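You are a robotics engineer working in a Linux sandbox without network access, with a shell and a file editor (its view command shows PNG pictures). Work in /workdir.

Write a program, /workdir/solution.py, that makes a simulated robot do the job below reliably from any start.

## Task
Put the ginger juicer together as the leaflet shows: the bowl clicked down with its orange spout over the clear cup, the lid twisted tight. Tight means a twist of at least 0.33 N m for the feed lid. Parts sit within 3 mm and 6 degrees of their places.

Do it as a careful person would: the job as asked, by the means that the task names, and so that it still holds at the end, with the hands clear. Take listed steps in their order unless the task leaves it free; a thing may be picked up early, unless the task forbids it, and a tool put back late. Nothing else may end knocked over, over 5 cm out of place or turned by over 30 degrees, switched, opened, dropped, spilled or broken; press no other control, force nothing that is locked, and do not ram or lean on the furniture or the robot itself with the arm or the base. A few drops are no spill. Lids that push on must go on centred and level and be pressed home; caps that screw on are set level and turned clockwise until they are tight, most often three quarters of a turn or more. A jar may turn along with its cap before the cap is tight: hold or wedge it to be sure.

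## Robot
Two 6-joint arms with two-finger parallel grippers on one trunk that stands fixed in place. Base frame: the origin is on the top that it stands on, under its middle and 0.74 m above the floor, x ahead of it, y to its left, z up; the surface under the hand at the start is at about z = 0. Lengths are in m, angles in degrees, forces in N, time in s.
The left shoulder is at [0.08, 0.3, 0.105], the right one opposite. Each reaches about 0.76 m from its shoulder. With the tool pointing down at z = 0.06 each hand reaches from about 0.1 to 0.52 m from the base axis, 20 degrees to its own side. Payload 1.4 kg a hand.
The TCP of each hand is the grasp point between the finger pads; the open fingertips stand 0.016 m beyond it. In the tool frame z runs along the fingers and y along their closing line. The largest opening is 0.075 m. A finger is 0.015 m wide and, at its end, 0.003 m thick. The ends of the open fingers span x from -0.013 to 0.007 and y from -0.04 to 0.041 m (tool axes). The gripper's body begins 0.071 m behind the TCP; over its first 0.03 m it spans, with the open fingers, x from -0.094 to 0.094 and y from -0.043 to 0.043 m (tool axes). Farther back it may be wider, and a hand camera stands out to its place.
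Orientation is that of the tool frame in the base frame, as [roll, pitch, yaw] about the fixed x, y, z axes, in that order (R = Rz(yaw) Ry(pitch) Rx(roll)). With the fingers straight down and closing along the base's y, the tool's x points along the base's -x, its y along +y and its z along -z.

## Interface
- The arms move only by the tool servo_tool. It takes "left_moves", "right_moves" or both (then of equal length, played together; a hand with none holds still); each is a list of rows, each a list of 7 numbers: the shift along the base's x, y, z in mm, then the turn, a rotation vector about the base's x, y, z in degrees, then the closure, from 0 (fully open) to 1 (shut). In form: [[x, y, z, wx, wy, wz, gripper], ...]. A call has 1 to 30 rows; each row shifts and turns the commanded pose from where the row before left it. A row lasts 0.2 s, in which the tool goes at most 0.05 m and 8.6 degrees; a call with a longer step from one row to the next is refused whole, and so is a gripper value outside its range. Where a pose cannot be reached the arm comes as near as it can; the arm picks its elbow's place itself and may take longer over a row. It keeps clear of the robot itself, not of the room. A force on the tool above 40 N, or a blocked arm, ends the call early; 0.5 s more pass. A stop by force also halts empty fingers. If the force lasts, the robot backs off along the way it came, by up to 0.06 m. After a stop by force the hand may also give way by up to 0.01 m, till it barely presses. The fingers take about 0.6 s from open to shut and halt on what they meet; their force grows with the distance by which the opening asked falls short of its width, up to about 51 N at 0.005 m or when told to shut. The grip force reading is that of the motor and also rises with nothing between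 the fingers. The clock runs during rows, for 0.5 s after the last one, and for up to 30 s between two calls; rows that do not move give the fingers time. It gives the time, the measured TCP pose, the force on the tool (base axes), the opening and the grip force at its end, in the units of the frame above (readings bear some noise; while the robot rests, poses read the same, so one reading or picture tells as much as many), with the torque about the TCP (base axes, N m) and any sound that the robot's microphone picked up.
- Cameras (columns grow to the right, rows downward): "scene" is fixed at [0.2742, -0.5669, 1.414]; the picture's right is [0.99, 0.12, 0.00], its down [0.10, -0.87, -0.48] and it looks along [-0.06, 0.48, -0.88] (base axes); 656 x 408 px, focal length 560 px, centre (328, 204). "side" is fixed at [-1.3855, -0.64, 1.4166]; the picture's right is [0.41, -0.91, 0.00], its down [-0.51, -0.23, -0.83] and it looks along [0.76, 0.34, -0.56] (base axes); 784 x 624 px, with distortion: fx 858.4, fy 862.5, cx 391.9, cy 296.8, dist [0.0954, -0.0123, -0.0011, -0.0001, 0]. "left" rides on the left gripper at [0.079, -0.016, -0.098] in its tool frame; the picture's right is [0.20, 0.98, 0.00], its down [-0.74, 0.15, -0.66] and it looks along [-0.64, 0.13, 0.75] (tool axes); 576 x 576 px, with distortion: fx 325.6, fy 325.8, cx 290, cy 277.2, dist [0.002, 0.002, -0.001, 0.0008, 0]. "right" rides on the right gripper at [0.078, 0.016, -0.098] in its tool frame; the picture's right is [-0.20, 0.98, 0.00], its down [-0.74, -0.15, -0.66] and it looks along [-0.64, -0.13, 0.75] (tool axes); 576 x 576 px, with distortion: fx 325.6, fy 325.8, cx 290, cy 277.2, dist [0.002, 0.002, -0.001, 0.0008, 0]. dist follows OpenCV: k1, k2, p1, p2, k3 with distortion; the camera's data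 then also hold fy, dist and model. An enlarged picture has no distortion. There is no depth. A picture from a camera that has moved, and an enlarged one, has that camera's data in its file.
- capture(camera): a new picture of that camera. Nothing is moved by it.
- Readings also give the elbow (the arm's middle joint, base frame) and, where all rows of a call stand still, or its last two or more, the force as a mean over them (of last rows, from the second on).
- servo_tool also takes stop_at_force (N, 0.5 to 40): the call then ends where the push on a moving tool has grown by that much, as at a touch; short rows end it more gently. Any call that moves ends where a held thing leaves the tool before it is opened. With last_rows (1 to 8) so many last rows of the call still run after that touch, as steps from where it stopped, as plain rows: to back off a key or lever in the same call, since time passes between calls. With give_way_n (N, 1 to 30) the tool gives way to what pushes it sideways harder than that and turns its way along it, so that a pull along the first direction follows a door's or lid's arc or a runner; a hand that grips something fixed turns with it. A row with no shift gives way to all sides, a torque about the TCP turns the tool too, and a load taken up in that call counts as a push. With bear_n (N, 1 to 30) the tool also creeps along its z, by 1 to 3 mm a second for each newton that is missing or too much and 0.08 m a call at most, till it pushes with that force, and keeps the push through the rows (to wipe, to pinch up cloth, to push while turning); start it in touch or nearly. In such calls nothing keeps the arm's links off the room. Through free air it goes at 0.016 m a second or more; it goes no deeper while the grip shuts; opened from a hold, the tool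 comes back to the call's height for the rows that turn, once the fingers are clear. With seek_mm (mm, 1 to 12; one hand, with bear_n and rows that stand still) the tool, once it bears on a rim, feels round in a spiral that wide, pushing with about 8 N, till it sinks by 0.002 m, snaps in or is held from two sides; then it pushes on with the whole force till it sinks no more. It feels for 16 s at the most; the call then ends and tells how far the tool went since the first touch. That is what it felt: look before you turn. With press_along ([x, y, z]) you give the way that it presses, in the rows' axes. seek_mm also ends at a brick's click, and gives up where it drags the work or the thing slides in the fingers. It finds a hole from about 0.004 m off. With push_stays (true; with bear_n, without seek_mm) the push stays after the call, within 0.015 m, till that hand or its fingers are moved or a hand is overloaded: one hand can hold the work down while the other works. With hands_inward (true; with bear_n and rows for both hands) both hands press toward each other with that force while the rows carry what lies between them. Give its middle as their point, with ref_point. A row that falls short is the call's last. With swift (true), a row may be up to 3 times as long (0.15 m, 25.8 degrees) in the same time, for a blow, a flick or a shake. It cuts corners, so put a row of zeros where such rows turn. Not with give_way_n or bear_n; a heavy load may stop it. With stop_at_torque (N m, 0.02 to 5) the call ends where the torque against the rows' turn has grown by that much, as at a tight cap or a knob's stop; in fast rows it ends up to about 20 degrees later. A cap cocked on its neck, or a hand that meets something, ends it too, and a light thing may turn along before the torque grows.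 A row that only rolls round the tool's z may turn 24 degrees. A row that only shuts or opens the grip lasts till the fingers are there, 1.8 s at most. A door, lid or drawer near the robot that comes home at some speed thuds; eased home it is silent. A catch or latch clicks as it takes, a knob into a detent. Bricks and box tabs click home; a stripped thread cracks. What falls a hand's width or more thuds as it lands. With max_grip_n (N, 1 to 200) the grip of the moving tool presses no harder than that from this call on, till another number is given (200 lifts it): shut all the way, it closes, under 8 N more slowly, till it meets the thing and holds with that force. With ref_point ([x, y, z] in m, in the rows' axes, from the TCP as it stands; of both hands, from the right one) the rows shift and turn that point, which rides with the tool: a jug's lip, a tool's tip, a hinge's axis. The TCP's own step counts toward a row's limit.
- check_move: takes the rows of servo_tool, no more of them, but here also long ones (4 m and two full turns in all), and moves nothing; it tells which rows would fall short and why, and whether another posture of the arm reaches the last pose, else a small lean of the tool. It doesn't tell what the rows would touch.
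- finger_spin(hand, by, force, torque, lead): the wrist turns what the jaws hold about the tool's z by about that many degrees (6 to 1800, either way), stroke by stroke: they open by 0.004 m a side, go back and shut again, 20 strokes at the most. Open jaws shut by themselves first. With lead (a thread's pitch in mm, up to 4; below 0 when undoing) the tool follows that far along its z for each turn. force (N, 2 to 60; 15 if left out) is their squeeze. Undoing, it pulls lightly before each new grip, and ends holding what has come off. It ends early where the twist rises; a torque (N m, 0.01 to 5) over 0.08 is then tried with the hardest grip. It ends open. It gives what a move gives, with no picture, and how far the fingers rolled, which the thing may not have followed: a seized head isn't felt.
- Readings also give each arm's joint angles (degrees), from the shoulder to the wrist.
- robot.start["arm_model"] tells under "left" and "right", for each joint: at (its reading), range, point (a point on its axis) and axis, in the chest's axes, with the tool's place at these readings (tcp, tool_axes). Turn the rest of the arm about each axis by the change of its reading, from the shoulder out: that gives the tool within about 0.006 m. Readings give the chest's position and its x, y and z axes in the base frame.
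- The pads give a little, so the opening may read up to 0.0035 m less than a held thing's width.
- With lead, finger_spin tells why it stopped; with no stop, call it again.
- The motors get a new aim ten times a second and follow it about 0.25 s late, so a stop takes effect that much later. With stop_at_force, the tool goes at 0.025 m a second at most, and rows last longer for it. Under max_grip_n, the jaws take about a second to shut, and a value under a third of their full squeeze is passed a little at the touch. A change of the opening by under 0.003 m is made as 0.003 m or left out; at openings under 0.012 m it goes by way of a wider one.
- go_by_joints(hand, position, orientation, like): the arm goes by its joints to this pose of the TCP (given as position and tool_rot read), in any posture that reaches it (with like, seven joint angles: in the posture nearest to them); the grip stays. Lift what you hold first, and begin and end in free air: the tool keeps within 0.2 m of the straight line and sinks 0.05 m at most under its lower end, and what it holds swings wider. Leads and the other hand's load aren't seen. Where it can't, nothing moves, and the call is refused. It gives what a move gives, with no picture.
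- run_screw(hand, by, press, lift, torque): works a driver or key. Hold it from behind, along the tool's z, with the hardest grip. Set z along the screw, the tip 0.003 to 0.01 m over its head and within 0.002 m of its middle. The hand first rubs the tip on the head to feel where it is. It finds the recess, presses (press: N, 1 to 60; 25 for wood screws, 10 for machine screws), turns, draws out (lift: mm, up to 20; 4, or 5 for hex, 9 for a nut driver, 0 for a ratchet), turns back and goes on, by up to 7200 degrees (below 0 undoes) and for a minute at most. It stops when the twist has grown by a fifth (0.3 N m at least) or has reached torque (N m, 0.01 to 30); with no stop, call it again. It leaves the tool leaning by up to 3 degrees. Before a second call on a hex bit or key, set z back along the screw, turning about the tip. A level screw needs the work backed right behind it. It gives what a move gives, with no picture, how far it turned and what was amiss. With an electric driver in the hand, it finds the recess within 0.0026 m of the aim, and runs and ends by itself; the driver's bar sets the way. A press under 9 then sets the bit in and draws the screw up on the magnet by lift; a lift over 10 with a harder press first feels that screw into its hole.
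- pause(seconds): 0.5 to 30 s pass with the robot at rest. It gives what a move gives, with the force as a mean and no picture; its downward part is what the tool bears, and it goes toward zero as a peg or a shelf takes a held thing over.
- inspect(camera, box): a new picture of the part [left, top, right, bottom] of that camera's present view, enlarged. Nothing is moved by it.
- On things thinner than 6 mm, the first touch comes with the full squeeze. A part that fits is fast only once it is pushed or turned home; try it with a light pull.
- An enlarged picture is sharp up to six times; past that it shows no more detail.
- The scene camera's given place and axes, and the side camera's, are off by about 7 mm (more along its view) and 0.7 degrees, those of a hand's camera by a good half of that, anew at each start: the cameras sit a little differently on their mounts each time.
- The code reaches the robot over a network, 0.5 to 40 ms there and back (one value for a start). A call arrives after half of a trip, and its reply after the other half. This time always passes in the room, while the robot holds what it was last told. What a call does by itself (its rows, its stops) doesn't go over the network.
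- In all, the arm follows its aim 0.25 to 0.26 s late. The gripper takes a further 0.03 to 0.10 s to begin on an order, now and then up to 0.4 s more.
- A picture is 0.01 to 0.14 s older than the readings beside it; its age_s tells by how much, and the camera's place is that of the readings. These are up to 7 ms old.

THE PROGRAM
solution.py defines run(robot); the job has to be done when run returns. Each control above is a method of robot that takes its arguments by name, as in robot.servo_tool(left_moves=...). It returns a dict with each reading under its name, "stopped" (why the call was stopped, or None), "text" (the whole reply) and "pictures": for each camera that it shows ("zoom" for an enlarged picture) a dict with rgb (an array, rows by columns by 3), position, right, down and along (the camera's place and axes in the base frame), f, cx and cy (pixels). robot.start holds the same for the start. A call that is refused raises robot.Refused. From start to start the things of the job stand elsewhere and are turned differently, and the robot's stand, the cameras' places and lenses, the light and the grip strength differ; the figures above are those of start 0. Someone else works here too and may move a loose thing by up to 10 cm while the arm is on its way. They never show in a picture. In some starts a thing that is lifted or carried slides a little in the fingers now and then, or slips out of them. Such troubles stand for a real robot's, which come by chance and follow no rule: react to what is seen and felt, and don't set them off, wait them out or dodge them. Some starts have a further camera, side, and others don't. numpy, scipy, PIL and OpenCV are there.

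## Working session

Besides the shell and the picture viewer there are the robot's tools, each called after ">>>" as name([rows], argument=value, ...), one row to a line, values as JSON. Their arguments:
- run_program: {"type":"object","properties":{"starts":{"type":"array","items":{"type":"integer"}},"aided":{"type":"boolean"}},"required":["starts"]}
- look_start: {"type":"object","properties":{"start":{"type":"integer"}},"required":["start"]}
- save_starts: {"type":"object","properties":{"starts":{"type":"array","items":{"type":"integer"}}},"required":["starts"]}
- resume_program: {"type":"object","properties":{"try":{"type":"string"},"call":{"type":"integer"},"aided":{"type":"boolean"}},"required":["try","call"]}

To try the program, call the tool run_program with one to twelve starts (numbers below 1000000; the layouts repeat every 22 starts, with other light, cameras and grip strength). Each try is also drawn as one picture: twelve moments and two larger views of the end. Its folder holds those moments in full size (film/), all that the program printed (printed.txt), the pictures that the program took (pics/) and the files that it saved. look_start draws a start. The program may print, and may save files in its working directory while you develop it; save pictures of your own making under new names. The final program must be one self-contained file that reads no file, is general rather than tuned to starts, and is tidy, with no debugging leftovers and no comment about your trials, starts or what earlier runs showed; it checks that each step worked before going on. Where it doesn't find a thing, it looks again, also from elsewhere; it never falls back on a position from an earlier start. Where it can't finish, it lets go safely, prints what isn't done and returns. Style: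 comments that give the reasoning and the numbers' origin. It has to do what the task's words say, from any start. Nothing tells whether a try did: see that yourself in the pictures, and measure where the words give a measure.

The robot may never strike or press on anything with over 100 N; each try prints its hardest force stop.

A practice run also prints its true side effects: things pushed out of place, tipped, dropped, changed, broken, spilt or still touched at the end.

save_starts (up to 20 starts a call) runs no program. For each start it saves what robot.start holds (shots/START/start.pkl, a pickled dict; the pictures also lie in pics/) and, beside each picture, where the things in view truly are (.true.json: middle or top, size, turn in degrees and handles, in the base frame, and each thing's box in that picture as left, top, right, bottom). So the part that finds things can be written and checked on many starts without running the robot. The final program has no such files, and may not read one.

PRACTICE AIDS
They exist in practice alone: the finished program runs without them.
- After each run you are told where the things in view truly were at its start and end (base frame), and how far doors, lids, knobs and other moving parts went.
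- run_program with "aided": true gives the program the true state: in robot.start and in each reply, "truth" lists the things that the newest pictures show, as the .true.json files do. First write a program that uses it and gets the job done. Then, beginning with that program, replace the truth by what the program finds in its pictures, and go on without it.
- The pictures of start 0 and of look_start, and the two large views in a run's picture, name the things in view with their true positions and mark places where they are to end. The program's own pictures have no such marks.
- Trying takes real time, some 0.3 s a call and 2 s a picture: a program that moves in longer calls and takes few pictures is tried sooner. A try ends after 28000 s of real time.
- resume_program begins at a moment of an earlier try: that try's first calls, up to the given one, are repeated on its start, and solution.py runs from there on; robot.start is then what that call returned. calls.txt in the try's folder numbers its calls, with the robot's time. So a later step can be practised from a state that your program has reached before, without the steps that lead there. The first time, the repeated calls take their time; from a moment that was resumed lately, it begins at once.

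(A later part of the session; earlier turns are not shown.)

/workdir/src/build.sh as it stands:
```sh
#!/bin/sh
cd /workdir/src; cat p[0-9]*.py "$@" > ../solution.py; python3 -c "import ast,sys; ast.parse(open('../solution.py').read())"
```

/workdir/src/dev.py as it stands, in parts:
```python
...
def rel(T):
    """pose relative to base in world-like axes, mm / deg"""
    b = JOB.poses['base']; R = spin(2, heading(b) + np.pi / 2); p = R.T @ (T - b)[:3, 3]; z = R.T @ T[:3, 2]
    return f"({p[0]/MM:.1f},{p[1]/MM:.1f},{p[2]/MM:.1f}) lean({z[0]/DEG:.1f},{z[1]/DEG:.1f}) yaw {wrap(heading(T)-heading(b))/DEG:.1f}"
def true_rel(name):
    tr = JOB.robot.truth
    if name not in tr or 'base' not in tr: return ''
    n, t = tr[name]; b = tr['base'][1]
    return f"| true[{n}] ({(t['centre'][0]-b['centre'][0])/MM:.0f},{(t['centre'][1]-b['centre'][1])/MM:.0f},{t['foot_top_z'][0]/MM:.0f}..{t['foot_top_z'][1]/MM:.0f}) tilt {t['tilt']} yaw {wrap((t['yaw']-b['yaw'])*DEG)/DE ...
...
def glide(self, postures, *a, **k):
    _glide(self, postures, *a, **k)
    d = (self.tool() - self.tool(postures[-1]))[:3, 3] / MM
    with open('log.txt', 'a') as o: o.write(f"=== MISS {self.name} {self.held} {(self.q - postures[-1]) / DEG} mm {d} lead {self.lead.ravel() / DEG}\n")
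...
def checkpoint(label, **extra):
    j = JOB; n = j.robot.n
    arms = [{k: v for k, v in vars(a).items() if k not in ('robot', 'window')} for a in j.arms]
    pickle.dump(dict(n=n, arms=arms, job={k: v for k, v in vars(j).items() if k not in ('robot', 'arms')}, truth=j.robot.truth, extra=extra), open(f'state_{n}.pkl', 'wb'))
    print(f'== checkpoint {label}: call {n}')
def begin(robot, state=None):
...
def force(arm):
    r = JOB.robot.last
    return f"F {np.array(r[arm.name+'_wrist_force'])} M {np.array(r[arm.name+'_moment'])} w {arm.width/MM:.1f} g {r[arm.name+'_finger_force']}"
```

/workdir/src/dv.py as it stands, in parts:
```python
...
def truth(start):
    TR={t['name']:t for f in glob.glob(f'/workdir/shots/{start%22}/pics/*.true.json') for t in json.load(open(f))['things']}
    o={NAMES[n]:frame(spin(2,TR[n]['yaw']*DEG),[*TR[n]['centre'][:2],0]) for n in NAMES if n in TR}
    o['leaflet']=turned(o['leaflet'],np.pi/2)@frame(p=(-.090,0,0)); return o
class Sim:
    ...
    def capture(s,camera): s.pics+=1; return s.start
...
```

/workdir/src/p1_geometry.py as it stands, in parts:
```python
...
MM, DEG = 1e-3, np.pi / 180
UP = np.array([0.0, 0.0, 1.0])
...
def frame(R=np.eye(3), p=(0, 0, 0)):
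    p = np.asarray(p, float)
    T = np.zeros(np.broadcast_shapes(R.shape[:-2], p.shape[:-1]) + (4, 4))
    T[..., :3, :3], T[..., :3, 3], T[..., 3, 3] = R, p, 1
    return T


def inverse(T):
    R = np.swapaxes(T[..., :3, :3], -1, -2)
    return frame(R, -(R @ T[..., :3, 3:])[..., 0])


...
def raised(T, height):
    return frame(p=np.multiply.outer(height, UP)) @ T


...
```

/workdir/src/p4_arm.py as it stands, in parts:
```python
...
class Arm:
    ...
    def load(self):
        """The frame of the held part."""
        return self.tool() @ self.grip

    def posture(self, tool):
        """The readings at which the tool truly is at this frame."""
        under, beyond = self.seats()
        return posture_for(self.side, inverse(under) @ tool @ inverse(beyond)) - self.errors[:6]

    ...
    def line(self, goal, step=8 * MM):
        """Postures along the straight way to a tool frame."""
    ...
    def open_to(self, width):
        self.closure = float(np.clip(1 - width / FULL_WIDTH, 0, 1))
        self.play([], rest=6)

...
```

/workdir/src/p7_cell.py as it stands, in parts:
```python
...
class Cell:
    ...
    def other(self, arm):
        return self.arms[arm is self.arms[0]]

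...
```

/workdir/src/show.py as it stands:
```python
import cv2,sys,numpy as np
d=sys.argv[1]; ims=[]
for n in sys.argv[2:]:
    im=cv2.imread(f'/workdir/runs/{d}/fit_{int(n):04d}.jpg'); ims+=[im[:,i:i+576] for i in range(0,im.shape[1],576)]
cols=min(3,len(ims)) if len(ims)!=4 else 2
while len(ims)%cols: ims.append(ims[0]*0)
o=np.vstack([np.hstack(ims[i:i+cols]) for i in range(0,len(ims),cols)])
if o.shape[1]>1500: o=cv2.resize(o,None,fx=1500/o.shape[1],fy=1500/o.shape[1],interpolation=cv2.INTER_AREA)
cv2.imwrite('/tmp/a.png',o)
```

>>> resume_program(try="020_start25", call=204, aided=true)

```text
start 25: the program ran to its end; ended at 473 s after 44 calls; force stops 0; side effects: sj bowl is still touched; picture: runs/021_start25/film.png
truly, at the start (base frame, m): pulp cup middle [0.102, -0.172, 0.04], turned -23.0 degrees; juice cup middle [0.161, 0.034, 0.04], turned -139.0 degrees; wiper cage middle [0.253, 0.343, 0.035], turned 155.0 degrees; cone strainer middle [0.27, -0.205, 0.04], turned -90.0 degrees; juicer auger middle [0.464, -0.098, 0.041], turned -85.0 degrees; juicer pusher middle [0.155, 0.16, 0.042], turned -96.0 degrees; juicer bowl middle [0.418, 0.3, 0.033], turned -82.0 degrees; feed lid middle [0.419, -0.233, 0.05], turned -67.0 degrees; drip pan middle [0.281, -0.496, 0.015], turned -65.0 degrees; cross bar middle [0.44, -0.52, 0.012], turned -87.0 degrees; juicer base middle [0.33, 0.045, 0.076], turned -90.0 degrees; juicer leaflet middle [0.619, 0.045, 0.133], turned -90.0 degrees; honey press frame middle [0.33, -0.705, 0.08], turned -90.0 degrees
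truly, at the end (base frame, m): pulp cup middle [0.331, 0.151, 0.055], turned -3.0 degrees; juice cup middle [0.33, -0.063, 0.052], turned -67.0 degrees; wiper cage middle [0.253, 0.343, 0.035], turned 155.0 degrees; cone strainer middle [0.27, -0.205, 0.04], turned -90.0 degrees; juicer auger middle [0.464, -0.098, 0.041], turned -85.0 degrees; juicer pusher middle [0.155, 0.16, 0.042], turned -96.0 degrees; juicer bowl middle [0.329, 0.045, 0.149], turned -90.0 degrees; feed lid middle [0.419, -0.233, 0.05], turned -67.0 degrees; juicer base middle [0.33, 0.045, 0.076], turned -90.0 degrees; juicer leaflet middle [0.619, 0.045, 0.133], turned -90.0 degrees; drip pan middle [0.281, -0.496, 0.015], turned -65.0 degrees
..208) tilt 1 yaw 0
h 22 (-1.7,0.4,135.6) lean(0.5,-0.2) yaw 0.6 F [ 5.4 -7.   3.3] M [-0.03  0.18  0.06] w 3.5 g 50.2
  [212] watch bowl (-2.4,0.0,135.5) lean(0.6,-0.2) yaw 0.4 sup 0.45/1.5 moved 0.7mm 0.2d base:0.60/0.9 | true[212] (-2,0,134..202) tilt 1 yaw 0
h 16 (-0.8,0.3,129.8) lean(0.2,0.0) yaw 0.4 F [ 4.9 -7.1  3.4] M [-0.04  0.21  0.01] w 3.5 g 50.2
  [216] watch bowl (-0.7,0.1,129.7) lean(0.3,-0.0) yaw 0.4 sup 0.42/1.5 moved 0.2mm 0.1d base:0.55/0.9 | true[216] (-1,0,129..196) tilt 0 yaw 0
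h 8 (-0.7,-0.8,121.2) lean(0.2,0.0) yaw -0.2 F [ 3.8 -6.   2.5] M [0.02 0.13 0.09] w 3.5 g 49.9
  [220] watch bowl (-0.1,-0.6,121.0) lean(0.0,0.1) yaw -0.1 sup 0.40/1.4 moved 0.7mm 0.2d base:0.50/1.1 | true[220] (0,0,121..188) tilt 0 yaw -1
h 2 (0.1,0.1,116.4) lean(-0.1,-0.1) yaw 0.0 F [ 5.5 -5.9  3.5] M [ 0.02  0.15 -0.01] w 3.5 g 51.1
  [224] watch bowl (-0.1,-0.1,116.4) lean(0.1,-0.0) yaw -0.1 sup 0.38/1.4 moved 0.4mm 0.2d base:0.53/1.1 | true[224] (0,1,116..183) tilt 0 yaw -1
== checkpoint bowl in: call 224
push 5 (-2.3,-1.3,114.7) lean(0.5,0.0) yaw -0.1 F [ 2.  -0.6  4.1] M [-0.05 -0.05 -0.02] w 3.5 g 49.7
  [228] watch bowl (-0.5,-0.4,116.2) lean(0.2,0.0) yaw 0.1 sup 0.41/1.4 moved 2.6mm 0.4d base:0.53/1.1 | true[228] (0,0,116..183) tilt 0 yaw -1
push 10 (-2.2,-1.3,114.5) lean(0.6,0.1) yaw 0.1 F [-0.3  2.8  4.8] M [-0.11 -0.22 -0.03] w 3.5 g 49.9
  [232] watch bowl (-0.6,-0.3,116.1) lean(0.1,-0.0) yaw 0.4 sup 0.41/1.4 moved 2.4mm 0.6d base:0.54/1.1 | true[232] (0,0,116..183) tilt 0 yaw -1
push 15 (-2.3,-0.1,114.5) lean(0.6,-0.0) yaw 0.5 F [ 1.4  1.3 11.6] M [ 0.08 -0.3  -0.01] w 3.5 g 50.3
  [236] watch bowl (-0.1,0.7,115.7) lean(0.3,-0.1) yaw 0.6 sup 0.36/1.4 moved 2.6mm 0.3d base:0.44/1.1 | true[236] (-1,0,116..183) tilt 0 yaw 0
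push 20 (-2.5,1.0,113.2) lean(1.0,-0.2) yaw 0.6 F [ 1.5  1.3 15.4] M [ 0.24 -0.46 -0.09] w 3.5 g 49.9
  [240] watch bowl (0.1,1.2,115.0) lean(0.0,-0.4) yaw 0.7 sup 0.36/1.3 moved 3.1mm 1.0d base:0.32/1.1 | true[240] (-1,0,114..183) tilt 1 yaw 0
push 25 (-1.9,0.9,110.8) lean(0.8,-0.6) yaw 0.7 F [ 0.8  2.5 18.5] M [ 0.38 -0.58 -0.07] w 3.5 g 49.3
  [244] watch bowl (-1.1,1.1,115.4) lean(1.2,-0.8) yaw 1.6 sup 0.30/1.3 moved 4.7mm 1.0d base:0.29/1.1 | true[244] (-1,0,114..183) tilt 1 yaw 0
push 30 (-2.8,1.3,111.6) lean(2.1,-0.9) yaw 1.7 F [ 0.5  3.5 22.4] M [ 0.5  -0.76 -0.15] w 3.5 g 50.2
  [248] watch bowl (-3.5,-1.4,116.3) lean(0.7,-0.8) yaw 2.6 sup 0.27/1.2 moved 5.4mm 1.7d base:0.29/1.0 | true[248] (-1,0,114..183) tilt 1 yaw 0
```

```bash
cd /workdir/runs/021_start25; head -5 printed.txt; grep -i -n "sound\|click\|heard" log.txt | head; sed -n '/^--- 245/,/^--- 246/p' log.txt; python3 - <<'E'
import pickle,glob
for f in sorted(glob.glob('../020_start25/fit_*.pkl')+glob.glob('fit_*.pkl'), key=lambda s:s[-8:]):
    D=pickle.load(open(f,'rb')); t=D['truth']
    print(f[-8:], [(k,t[k][0],t[k][1]['centre'],t[k][1]['foot_top_z'],t[k][1]['tilt']) for k in ('pulp cup','juice cup') if k in t])
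print(t['bowl'], t['base'])
E
cd ../../src; python3 show.py 021_start25 224 248
```

```text
h 30 (-1.5,-0.4,142.0) lean(0.4,-0.2) yaw -0.0 F [ 4.  -6.1  3.8] M [-0.03  0.2  -0.01] w 3.5 g 50.2
  [208] watch bowl (-2.3,-0.1,141.2) lean(0.5,-0.2) yaw 0.6 sup 0.44/1.5 moved 1.0mm 0.6d base:0.62/0.9 | true[208] (-2,0,140..208) tilt 1 yaw 0
h 22 (-1.7,0.4,135.6) lean(0.5,-0.2) yaw 0.6 F [ 5.4 -7.   3.3] M [-0.03  0.18  0.06] w 3.5 g 50.2
  [212] watch bowl (-2.4,0.0,135.5) lean(0.6,-0.2) yaw 0.4 sup 0.45/1.5 moved 0.7mm 0.2d base:0.60/0.9 | true[212] (-2,0,134..202) tilt 1 yaw 0
h 16 (-0.8,0.3,129.8) lean(0.2,0.0) yaw 0.4 F [ 4.9 -7.1  3.4] M [-0.04  0.21  0.01] w 3.5 g 50.2
--- 245 servo_tool left_moves=6 max_grip_n=50 by call<play<play<glide
time: 472.4
left_position: [0.268, 0.0016, 0.173]
left_tool_rot: [-173.5, 27.6, 127.4]
left_wrist_force: [0.5, 3.5, 22.4]
left_mean force: [0.75, 4.04, 22.39]
left_moment: [0.5, -0.76, -0.15]
left_width: 0.0035
left_finger_force: 50.2
left_joint angles: [52.1, 4.8, 0.0, 90.5, 57.1, 83.3, -0.5]
right_position: [0.2496, -0.16, 0.2472]
right_tool_rot: [128.1, 45.4, -169.1]
right_wrist_force: [2.4, -0.9, 2.0]
right_mean force: [1.94, -1.16, 2.06]
right_moment: [-0.08, 0.13, -0.07]
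right_width: 0.0751
right_finger_force: 0.1
right_joint angles: [1.1, -29.4, 0.0, 115.5, 59.2, 31.8, -13.0]
left joints allow a turn about the tool's z of: [130.0, -120.0]
=== MISS left bowl [-0.26  0.32  0.24  0.03 -0.73  0.12] mm [-0.82  0.1  -2.96] lead [-0.46 -1.09 -2.01 -0.71 -0.77 -1.06  0.29  0.81 -0.73  0.77  0.84  0.17]
--- 246 pause seconds=0.5 by call<settle<watch<run
0139.pkl [('pulp cup', 139, [0.102, -0.172, 0.04], [0.0, 0.08], 0), ('juice cup', 139, [0.33, -0.063, 0.052], [0.012, 0.092], 0)]
0144.pkl [('pulp cup', 144, [0.102, -0.172, 0.04], [0.0, 0.08], 0), ('juice cup', 144, [0.33, -0.063, 0.052], [0.012, 0.092], 0)]
0149.pkl [('pulp cup', 149, [0.1, -0.17, 0.158], [0.118, 0.198], 0), ('juice cup', 149, [0.33, -0.063, 0.052], [0.012, 0.092], 0)]
0159.pkl [('pulp cup', 159, [0.33, 0.155, 0.083], [0.042, 0.123], 1), ('juice cup', 159, [0.33, -0.063, 0.052], [0.012, 0.092], 0)]
0163.pkl [('pulp cup', 163, [0.328, 0.152, 0.064], [0.024, 0.104], 0), ('juice cup', 163, [0.33, -0.063, 0.052], [0.012, 0.092], 0)]
0167.pkl [('pulp cup', 167, [0.33, 0.153, 0.059], [0.019, 0.099], 0), ('juice cup', 167, [0.33, -0.063, 0.052], [0.012, 0.092], 0)]
0171.pkl [('pulp cup', 171, [0.332, 0.153, 0.054], [0.013, 0.094], 0), ('juice cup', 171, [0.33, -0.063, 0.052], [0.012, 0.092], 0)]
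0182.pkl [('pulp cup', 182, [0.331, 0.153, 0.052], [0.012, 0.092], 0), ('juice cup', 182, [0.33, -0.063, 0.052], [0.012, 0.092], 0)]
0187.pkl [('pulp cup', 187, [0.331, 0.153, 0.052], [0.012, 0.092], 0), ('juice cup', 187, [0.33, -0.063, 0.052], [0.012, 0.092], 0)]
0192.pkl [('pulp cup', 192, [0.331, 0.153, 0.052], [0.012, 0.092], 0), ('juice cup', 192, [0.33, -0.063, 0.052], [0.012, 0.092], 0)]
0200.pkl [('pulp cup', 200, [0.331, 0.153, 0.052], [0.012, 0.092], 0), ('juice cup', 200, [0.33, -0.063, 0.052], [0.012, 0.092], 0)]
0204.pkl [('pulp cup', 204, [0.331, 0.153, 0.052], [0.012, 0.092], 0), ('juice cup', 204, [0.33, -0.063, 0.052], [0.012, 0.092], 0)]
0208.pkl [('pulp cup', 208, [0.331, 0.151, 0.055], [0.01, 0.099], 6), ('juice cup', 208, [0.33, -0.063, 0.052], [0.012, 0.092], 0)]
0212.pkl [('pulp cup', 212, [0.331, 0.151, 0.055], [0.01, 0.099], 6), ('juice cup', 212, [0.33, -0.063, 0.052], [0.012, 0.092], 0)]
0216.pkl [('pulp cup', 216, [0.331, 0.151, 0.055], [0.01, 0.099], 6), ('juice cup', 216, [0.33, -0.063, 0.052], [0.012, 0.092], 0)]
0220.pkl [('pulp cup', 220, [0.331, 0.151, 0.055], [0.01, 0.099], 6), ('juice cup', 220, [0.33, -0.063, 0.052], [0.012, 0.092], 0)]
0224.pkl [('pulp cup', 224, [0.331, 0.151, 0.055], [0.01, 0.099], 6), ('juice cup', 224, [0.33, -0.063, 0.052], [0.012, 0.092], 0)]
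0228.pkl [('pulp cup', 228, [0.331, 0.151, 0.055], [0.01, 0.099], 6), ('juice cup', 228, [0.33, -0.063, 0.052], [0.012, 0.092], 0)]
0232.pkl [('pulp cup', 232, [0.331, 0.151, 0.055], [0.01, 0.099], 6), ('juice cup', 232, [0.33, -0.063, 0.052], [0.012, 0.092], 0)]
0236.pkl [('pulp cup', 236, [0.331, 0.151, 0.055], [0.01, 0.099], 6), ('juice cup', 236, [0.33, -0.063, 0.052], [0.012, 0.092], 0)]
0240.pkl [('pulp cup', 240, [0.331, 0.151, 0.055], [0.01, 0.099], 6), ('juice cup', 240, [0.33, -0.063, 0.052], [0.012, 0.092], 0)]
0244.pkl [('pulp cup', 244, [0.331, 0.151, 0.055], [0.01, 0.099], 6), ('juice cup', 244, [0.33, -0.063, 0.052], [0.012, 0.092], 0)]
0248.pkl [('pulp cup', 248, [0.331, 0.151, 0.055], [0.01, 0.099], 6), ('juice cup', 248, [0.33, -0.063, 0.052], [0.012, 0.092], 0)]
(248, {'name': 'juicer bowl', 'centre': [0.329, 0.045, 0.149], 'size': [0.213, 0.116, 0.066], 'yaw': -90.0, 'tilt': 1, 'foot_top_z': [0.114, 0.183]}) (248, {'name': 'juicer base', 'centre': [0.33, 0.045, 0.076], 'size': [0.292, 0.152, 0.151], 'yaw': -90.0, 'tilt': 0, 'foot_top_z': [0.0, 0.151]})
```

View /tmp/a.png

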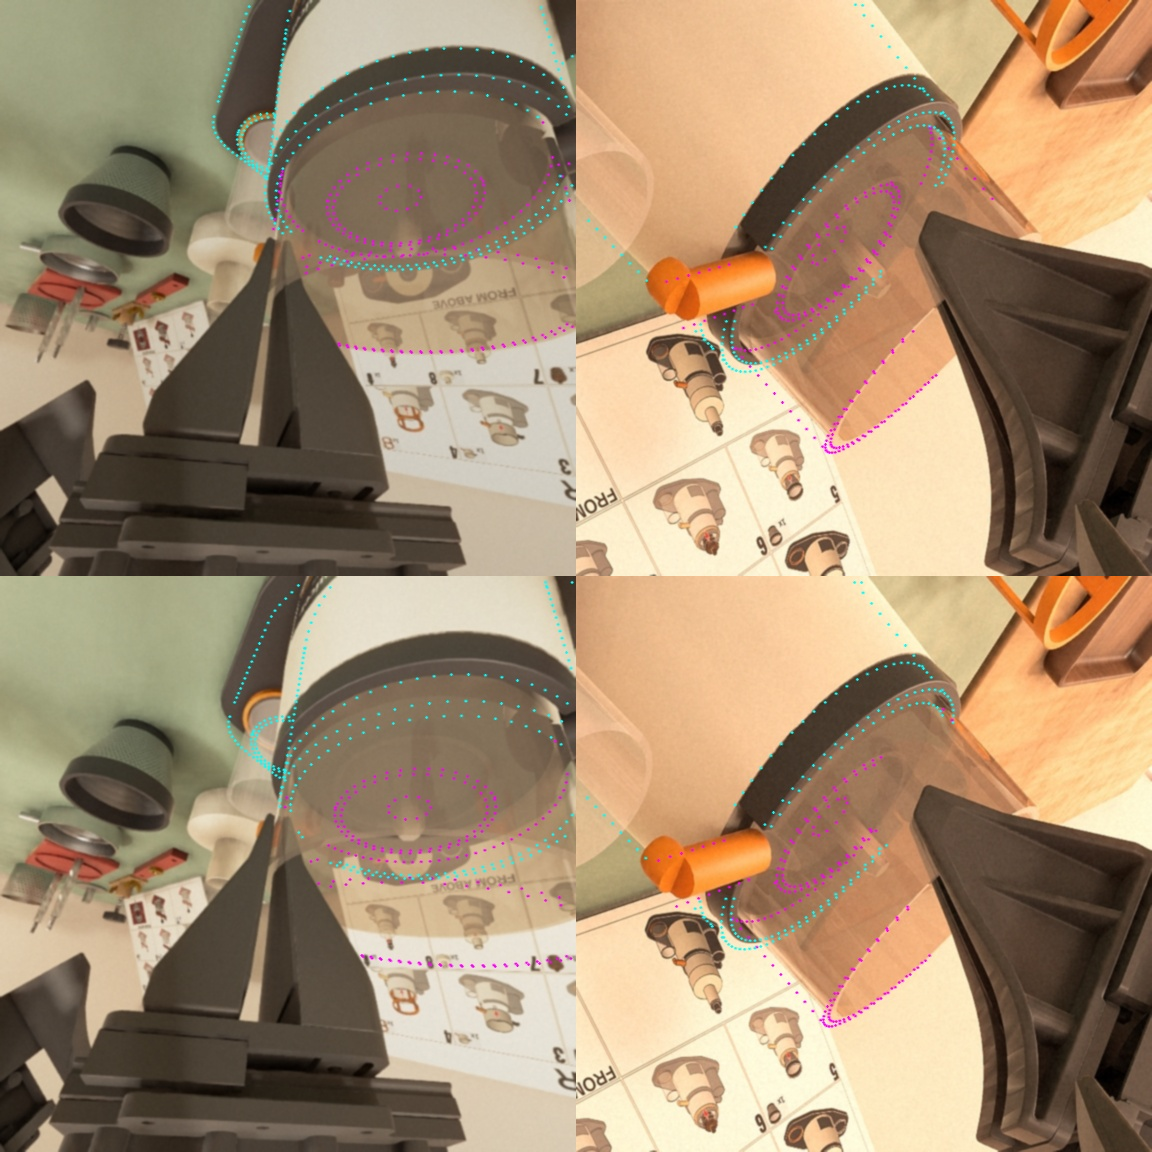

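```bash
cd /workdir; cat runs/0[12]*/log.txt | grep -v "^---\|^===" | sed 's/[-0-9.]\+/N/g' | cut -c1-140 | sort | uniq -c | sort -rn | head -40; ls /tmp/*.png
```

```text
    245 time: N
    245 right_wrist_force: [N, N, N]
    245 right_width: N
    245 right_tool_rot: [N, N, N]
    245 right_position: [N, N, N]
    245 right_moment: [N, N, N]
    245 right_joint angles: [N, N, N, N, N, N, N]
    245 right_finger_force: N
    245 left_wrist_force: [N, N, N]
    245 left_width: N
    245 left_tool_rot: [N, N, N]
    245 left_position: [N, N, N]
    245 left_moment: [N, N, N]
    245 left_joint angles: [N, N, N, N, N, N, N]
    245 left_finger_force: N
    152 right_mean force: [N, N, N]
    152 left_mean force: [N, N, N]
    114 left joints allow a turn about the tool's z of: [N, N]
     92 right joints allow a turn about the tool's z of: [N, N]
      1 left hand out of reach, approached as far as the arm can: row N (row N: the arm would meet the other arm; short by N m and N degrees)
/tmp/a.png
/tmp/b.png
/tmp/m0.png
/tmp/m1.png
/tmp/m2.png
/tmp/m3.png
/tmp/mos_left0.png
/tmp/mos_left1.png
/tmp/mos_left2.png
/tmp/mos_left4.png
/tmp/mos_left5.png
/tmp/mos_right0.png
/tmp/mos_right1.png
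/tmp/mos_right2.png
/tmp/mos_right4.png
/tmp/mos_right5.png
```

```bash
cd /workdir; ls runs/002_start0/pics runs/003_start7/pics | head -60; cat dev/rect.py | head -30
```

```text
runs/002_start0/pics:
000_left.json
000_left.png
000_right.json
000_right.png
000_scene.json
000_scene.png
000_side.json
000_side.png
001_zoom.json
001_zoom.png
002_zoom.json
002_zoom.png
003_zoom.json
003_zoom.png
004_zoom.json
004_zoom.png
005_zoom.json
005_zoom.png
006_zoom.json
006_zoom.png
007_zoom.json
007_zoom.png
008_zoom.json
008_zoom.png
009_zoom.json
009_zoom.png

runs/003_start7/pics:
000_left.json
000_left.png
000_right.json
000_right.png
000_scene.json
000_scene.png
000_side.json
000_side.png
009_left.json
009_left.png
012_left.json
012_left.png
013_zoom.json
013_zoom.png
015_left.json
015_left.png
016_zoom.json
016_zoom.png
019_left.json
019_left.png
020_zoom.json
020_zoom.png
024_left.json
024_left.png
025_zoom.json
025_zoom.png
029_left.json
029_left.png
030_zoom.json
030_zoom.png
033_left.json
from meas import *
COR,PO2,_=pickle.load(open('ba8.pkl','rb'))
def rect(k,A,x0,x1,y0,y1,s,grid=10):
    xs,ys=np.meshgrid(np.arange(x0,x1,1/s),np.arange(y1,y0,-1/s)); X=xf(A,np.dstack([xs,ys,0*xs])/1000); im=np.zeros(xs.shape+(3,),np.uint8)
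    for b,p in M[k]['tiles']:
        v=View(p); uv=v.project(xf(inv(COR[k]@v.read),X)); ok=v.sees(uv,-1)
        im[ok]=sample(v.rgb,uv)[ok][:,::-1]
    im=(255*(im/255.)**0.75).astype(np.uint8)
    for x in range(int(np.ceil(x0/grid))*grid,x1,grid):
        for y in range(int(np.ceil(y0/grid))*grid,y1,grid):
            cv2.circle(im,(round((x-x0)*s),round((y1-y)*s)),1,(255,0,0) if x%50 and y%50 else (0,0,255),-1)
    return im
B=PO2['juicer base']; W=PO2['juicer bowl']
a=rect('right1',B@shift(0,0,.012),-10,160,-90,80,4); b=rect('right5',B@shift(0,0,.1275),-85,85,-85,85,4)
c=rect('left5',W@pose(rx(np.pi/2),[0,0,0]),45,115,-10,50,6); d=rect('left2',W@pose(rx(np.pi/2),[0,0,0]),-115,-45,-10,50,6); e=rect('left5',B@pose(rx(np.pi/2),[0,0,0]),-35,35,105,165,6)
cv2.imwrite('/tmp/a.png',np.vstack([np.hstack([a,b]),np.hstack([c,d,e,np.zeros((360,100,3),np.uint8)])]))
```

```bash
cd /workdir; python3 - <<'E'
import cv2,numpy as np
ims=[cv2.imread(f'runs/002_start0/pics/{i:03d}_zoom.png') for i in range(1,10)]
print([i.shape for i in ims])
ims=[cv2.resize(i,(480,360)) for i in ims]
cv2.imwrite('/tmp/a.png',np.vstack([np.hstack(ims[i:i+3]) for i in (0,3,6)]))
E
```

```text
[(408, 656, 3), (408, 656, 3), (408, 656, 3), (408, 656, 3), (630, 784, 3), (630, 784, 3), (630, 784, 3), (630, 784, 3), (630, 784, 3)]
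```

View /tmp/a.png

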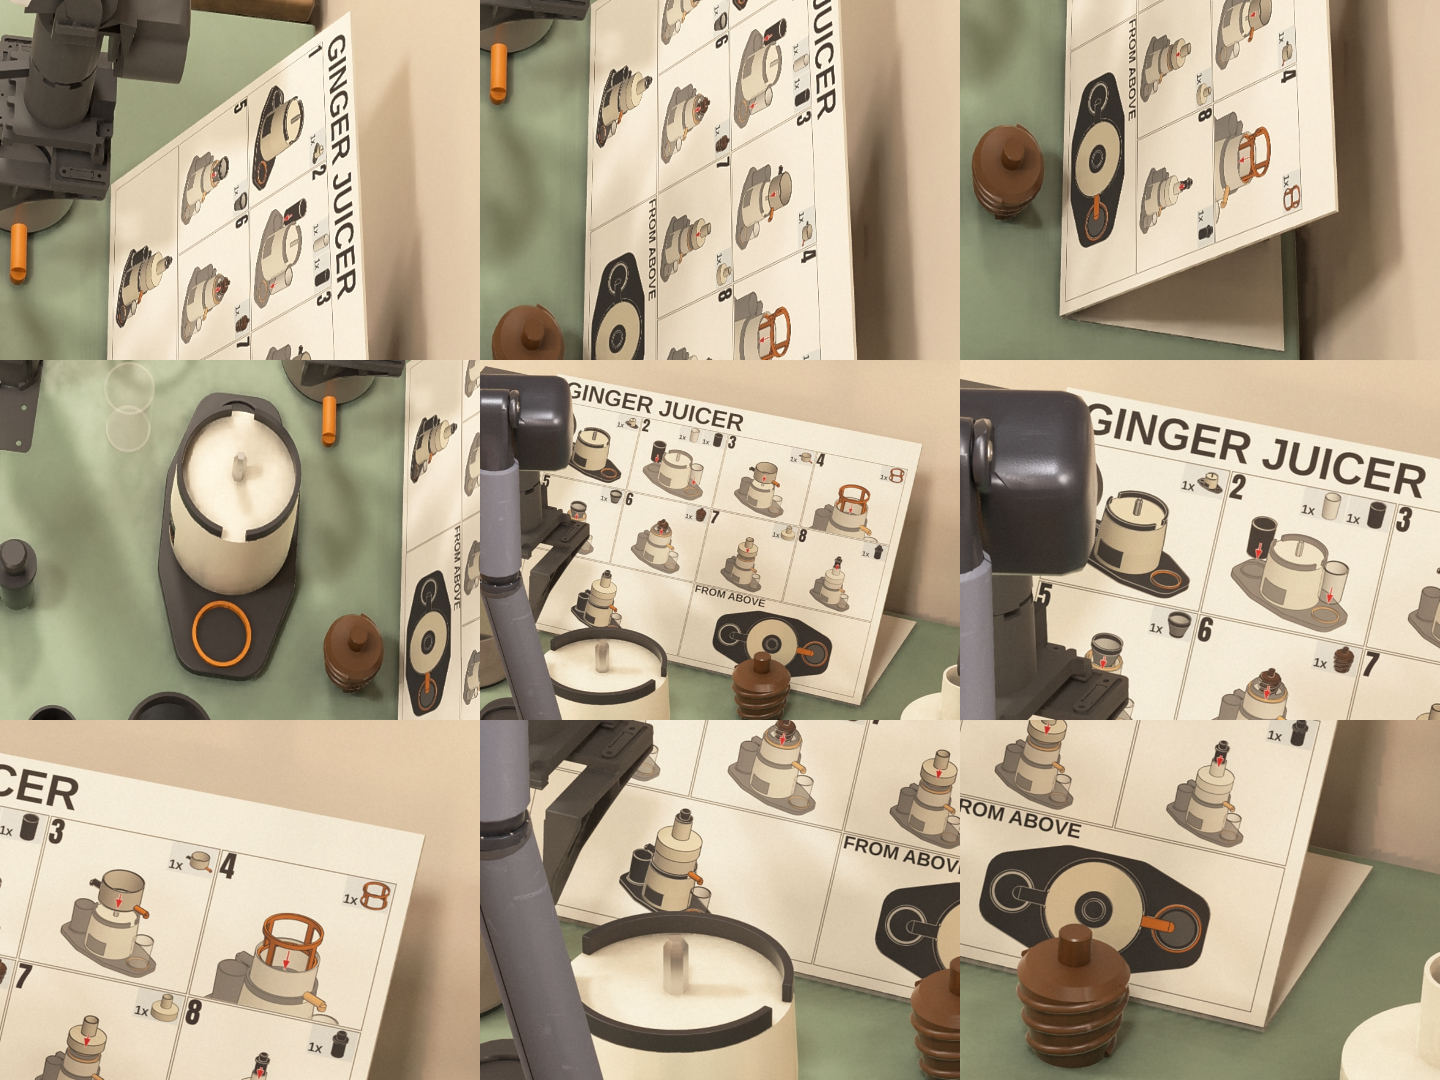

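```bash
cd /workdir/src; cat > x2.py <<'E'
def peek(job, obs, *names):
    job.robot.capture(camera=obs.name)
    for n in names: print('     ', n, true_rel(n), job.robot.truth[n][1]['centre'])
def run(robot):
    job, extra = begin(robot, '/workdir/runs/021_start25/state_224.pkl')
    arm = job.arms[0]; obs = job.other(arm); target = extra['target']
    q = arm.q.copy(); q0 = arm.posture(raised(target, 1 * MM) @ inverse(arm.grip))
    try:
      for push in (10, 20, -8, 20, 30, 36, 42, 0, -10):
        arm.glide([q0], push=push, learn=False); print('push', push, rel(arm.load()), force(arm))
        peek(job, obs, 'bowl')
    except Trouble as e: print(e)
E
./build.sh dev.py x2.py
```

```text
(no output)
```

>>> resume_program(try="021_start25", call=224, aided=true)

```text
start 25: the program ran to its end; ended at 474 s after 18 calls; force stops 0; side effects: sj bowl is still touched; picture: runs/022_start25/film.png
truly, at the start (base frame, m): pulp cup middle [0.102, -0.172, 0.04], turned -23.0 degrees; juice cup middle [0.161, 0.034, 0.04], turned -139.0 degrees; wiper cage middle [0.253, 0.343, 0.035], turned 155.0 degrees; cone strainer middle [0.27, -0.205, 0.04], turned -90.0 degrees; juicer auger middle [0.464, -0.098, 0.041], turned -85.0 degrees; juicer pusher middle [0.155, 0.16, 0.042], turned -96.0 degrees; juicer bowl middle [0.418, 0.3, 0.033], turned -82.0 degrees; feed lid middle [0.419, -0.233, 0.05], turned -67.0 degrees; drip pan middle [0.281, -0.496, 0.015], turned -65.0 degrees; cross bar middle [0.44, -0.52, 0.012], turned -87.0 degrees; juicer base middle [0.33, 0.045, 0.076], turned -90.0 degrees; juicer leaflet middle [0.619, 0.045, 0.133], turned -90.0 degrees; honey press frame middle [0.33, -0.705, 0.08], turned -90.0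 degrees
truly, at the end (base frame, m): pulp cup middle [0.331, 0.151, 0.055], turned -3.0 degrees; juice cup middle [0.33, -0.063, 0.052], turned -67.0 degrees; wiper cage middle [0.253, 0.343, 0.035], turned 155.0 degrees; cone strainer middle [0.27, -0.205, 0.04], turned -90.0 degrees; juicer auger middle [0.464, -0.098, 0.041], turned -85.0 degrees; juicer pusher middle [0.155, 0.16, 0.042], turned -96.0 degrees; juicer bowl middle [0.331, 0.046, 0.166], turned -90.0 degrees; feed lid middle [0.419, -0.233, 0.05], turned -67.0 degrees; juicer base middle [0.33, 0.045, 0.076], turned -90.0 degrees; juicer leaflet middle [0.619, 0.045, 0.133], turned -90.0 degrees; drip pan middle [0.281, -0.496, 0.015], turned -65.0 degrees
push 10 (-3.5,-2.0,113.6) lean(0.8,0.3) yaw -0.1 F [ 2.6 -3.4 10.2] M [ 0.04 -0.09 -0.03] w 3.5 g 50.2
      bowl | true[226] (0,0,116..183) tilt 0 yaw -1 [0.33, 0.045, 0.149]
push 20 (-6.8,-0.5,109.4) lean(1.9,0.0) yaw -0.1 F [-0.9  1.8 11.3] M [ 0.07 -0.46  0.  ] w 3.5 g 49.9
      bowl | true[228] (-1,0,114..183) tilt 1 yaw -1 [0.329, 0.045, 0.149]
push -8 (4.1,-2.2,131.2) lean(-2.1,1.8) yaw 0.2 F [-2.3  3.2 -7.6] M [-0.19  0.27  0.07] w 3.5 g 50.1
      bowl | true[230] (1,0,125..202) tilt 3 yaw 0 [0.331, 0.045, 0.163]
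push 20 (-8.1,-1.0,108.2) lean(2.4,0.0) yaw -0.4 F [-1.9  3.8 16.9] M [ 0.24 -0.48  0.03] w 3.5 g 50.7
      bowl | true[232] (-1,0,114..183) tilt 1 yaw -1 [0.329, 0.045, 0.149]
push 30 (-10.8,-1.1,105.2) lean(3.0,-0.3) yaw -0.4 F [ 1.4  3.1 18.7] M [ 0.25 -0.6  -0.08] w 3.5 g 50.2
      bowl | true[234] (-1,0,114..183) tilt 1 yaw -1 [0.329, 0.045, 0.149]
push 36 (-12.4,-0.9,101.1) lean(3.9,-0.4) yaw -0.4 F [ 0.9  2.6 22.4] M [ 0.34 -0.72 -0.13] w 3.5 g 50.0
      bowl | true[236] (-1,0,114..183) tilt 1 yaw -1 [0.329, 0.045, 0.149]
push 42 (-14.6,-1.8,99.7) lean(4.7,0.1) yaw -0.4 F [ 3.2  3.4 28.4] M [ 0.48 -0.78 -0.2 ] w 3.5 g 50.0
      bowl | true[238] (-1,1,114..183) tilt 1 yaw -1 [0.329, 0.046, 0.149]
push 0 (-0.8,-1.3,115.9) lean(0.4,0.2) yaw -0.1 F [ 2.  -1.1 -3.6] M [-0.08  0.25  0.02] w 3.5 g 50.0
      bowl | true[240] (0,0,116..183) tilt 0 yaw -1 [0.33, 0.045, 0.149]
push -10 (4.3,-1.6,134.2) lean(-2.4,2.3) yaw 0.0 F [-0.3 -0.4 -4. ] M [-0.06  0.26  0.02] w 3.5 g 50.0
      bowl | true[242] (1,1,127..206) tilt 3 yaw 0 [0.331, 0.046, 0.166]
```

```bash
cd /workdir/src; cat > x2.py <<'E'
def peek(job, obs, *names):
    job.robot.capture(camera=obs.name)
    for n in names: print('     ', n, true_rel(n), job.robot.truth[n][1]['centre'])
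def run(robot):
    job, extra = begin(robot, '/workdir/runs/021_start25/state_224.pkl')
    arm = job.arms[0]; obs = job.other(arm); target = extra['target']
    R = arm.tool()[:3, :3]
    arm.held = None; arm.open_to(30 * MM); peek(job, obs, 'bowl')
    arm.glide(arm.line(raised(arm.tool(), 0.04))); peek(job, obs, 'bowl')
    tool = frame(R, target[:3, 3] + 6 * MM * UP - R @ np.array([8, 0, 15]) * MM)
    arm.glide(arm.line(raised(tool, 0.078)))
    arm.glide(arm.line(raised(tool, 0.005))); peek(job, obs, 'bowl')
    checkpoint('in bowl', tool=tool, target=target)
    q0 = arm.posture(tool)
    try:
      for push in (5, 10, 15, 20, 25, 30, 36, 42):
        arm.glide([q0], push=push, learn=False); print('push', push, rel(arm.tool() @ frame(p=(.008, 0, .015))), force(arm))
        peek(job, obs, 'bowl')
    except Trouble as e: print(e)
    arm.glide(arm.line(raised(tool, 0.078))); peek(job, obs, 'bowl')
    checkpoint('pressed', target=target)
E
./build.sh dev.py x2.py
```

```text
(no output)
```

>>> resume_program(try="021_start25", call=224, aided=true)

```text
start 25: the program ran to its end; ended at 485 s after 25 calls; force stops 0; side effects: none; picture: runs/023_start25/film.png
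truly, at the start (base frame, m): pulp cup middle [0.102, -0.172, 0.04], turned -23.0 degrees; juice cup middle [0.161, 0.034, 0.04], turned -139.0 degrees; wiper cage middle [0.253, 0.343, 0.035], turned 155.0 degrees; cone strainer middle [0.27, -0.205, 0.04], turned -90.0 degrees; juicer auger middle [0.464, -0.098, 0.041], turned -85.0 degrees; juicer pusher middle [0.155, 0.16, 0.042], turned -96.0 degrees; juicer bowl middle [0.418, 0.3, 0.033], turned -82.0 degrees; feed lid middle [0.419, -0.233, 0.05], turned -67.0 degrees; drip pan middle [0.281, -0.496, 0.015], turned -65.0 degrees; cross bar middle [0.44, -0.52, 0.012], turned -87.0 degrees; juicer base middle [0.33, 0.045, 0.076], turned -90.0 degrees; juicer leaflet middle [0.619, 0.045, 0.133], turned -90.0 degrees; honey press frame middle [0.33, -0.705, 0.08], turned -90.0 degrees
truly, at the end (base frame, m): pulp cup middle [0.331, 0.151, 0.055], turned -3.0 degrees; juice cup middle [0.33, -0.063, 0.052], turned -67.0 degrees; wiper cage middle [0.253, 0.343, 0.035], turned 155.0 degrees; cone strainer middle [0.27, -0.205, 0.04], turned -90.0 degrees; juicer auger middle [0.464, -0.098, 0.041], turned -85.0 degrees; juicer pusher middle [0.155, 0.16, 0.042], turned -96.0 degrees; juicer bowl middle [0.33, 0.046, 0.148], turned -91.0 degrees; feed lid middle [0.419, -0.233, 0.05], turned -67.0 degrees; juicer base middle [0.33, 0.045, 0.076], turned -90.0 degrees; juicer leaflet middle [0.619, 0.045, 0.133], turned -90.0 degrees; drip pan middle [0.281, -0.496, 0.015], turned -65.0 degrees
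      bowl | true[226] (0,1,116..182) tilt 0 yaw -1 [0.33, 0.046, 0.149]
      bowl | true[228] (0,1,116..182) tilt 0 yaw -1 [0.33, 0.046, 0.149]
      bowl | true[231] (0,1,116..182) tilt 0 yaw -1 [0.33, 0.046, 0.149]
== checkpoint in bowl: call 231
push 5 (1.1,-3.3,122.5) lean(12.9,-20.5) yaw -144.8 F [ 1.  -3.  10.3] M [ 0.28 -0.01  0.12] w 30.2 g 0.0
      bowl | true[233] (0,1,116..182) tilt 0 yaw -1 [0.33, 0.046, 0.149]
push 10 (0.8,-2.8,122.4) lean(13.2,-20.6) yaw -144.7 F [ 2.7 -4.4 10.5] M [ 0.18  0.01 -0.03] w 30.4 g 0.0
      bowl | true[235] (0,1,116..182) tilt 0 yaw -1 [0.33, 0.046, 0.149]
push 15 (-0.0,-2.3,121.3) lean(13.1,-20.5) yaw -144.8 F [ 1.1 -3.2 14.2] M [0.19 0.01 0.09] w 30.2 g 0.0
      bowl | true[237] (0,1,116..182) tilt 0 yaw -1 [0.33, 0.046, 0.149]
push 20 (-1.2,-1.2,119.6) lean(12.9,-20.4) yaw -144.8 F [ 0.4 -3.6 18.1] M [ 0.24 -0.04  0.03] w 30.2 g 0.1
      bowl | true[239] (0,1,116..182) tilt 0 yaw -1 [0.33, 0.046, 0.149]
push 25 (-2.3,-0.7,118.5) lean(12.7,-20.3) yaw -144.7 F [-0.1 -1.5 19.1] M [ 0.18 -0.15 -0.04] w 30.2 g 0.3
      bowl | true[241] (0,1,116..182) tilt 0 yaw -1 [0.33, 0.046, 0.149]
  [242] heard: snap
push 30 (-3.9,-0.0,114.3) lean(12.0,-19.9) yaw -144.7 F [-1.5 -1.3 20.6] M [ 0.2  -0.25  0.03] w 30.2 g 0.1
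      bowl | true[243] (0,1,115..181) tilt 0 yaw -1 [0.33, 0.046, 0.148]
push 36 (-4.2,0.1,111.4) lean(11.6,-19.6) yaw -144.8 F [-2.2  0.9 23.1] M [ 0.16 -0.27  0.04] w 30.2 g 0.0
      bowl | true[245] (0,1,115..181) tilt 0 yaw -1 [0.33, 0.046, 0.148]
push 42 (-5.2,-0.1,110.0) lean(11.3,-19.5) yaw -144.8 F [-3.6  0.4 29.2] M [ 0.2  -0.36 -0.02] w 30.2 g 0.0
      bowl | true[247] (0,1,115..181) tilt 0 yaw -1 [0.33, 0.046, 0.148]
      bowl | true[249] (0,1,115..181) tilt 0 yaw -1 [0.33, 0.046, 0.148]
== checkpoint pressed: call 249
```

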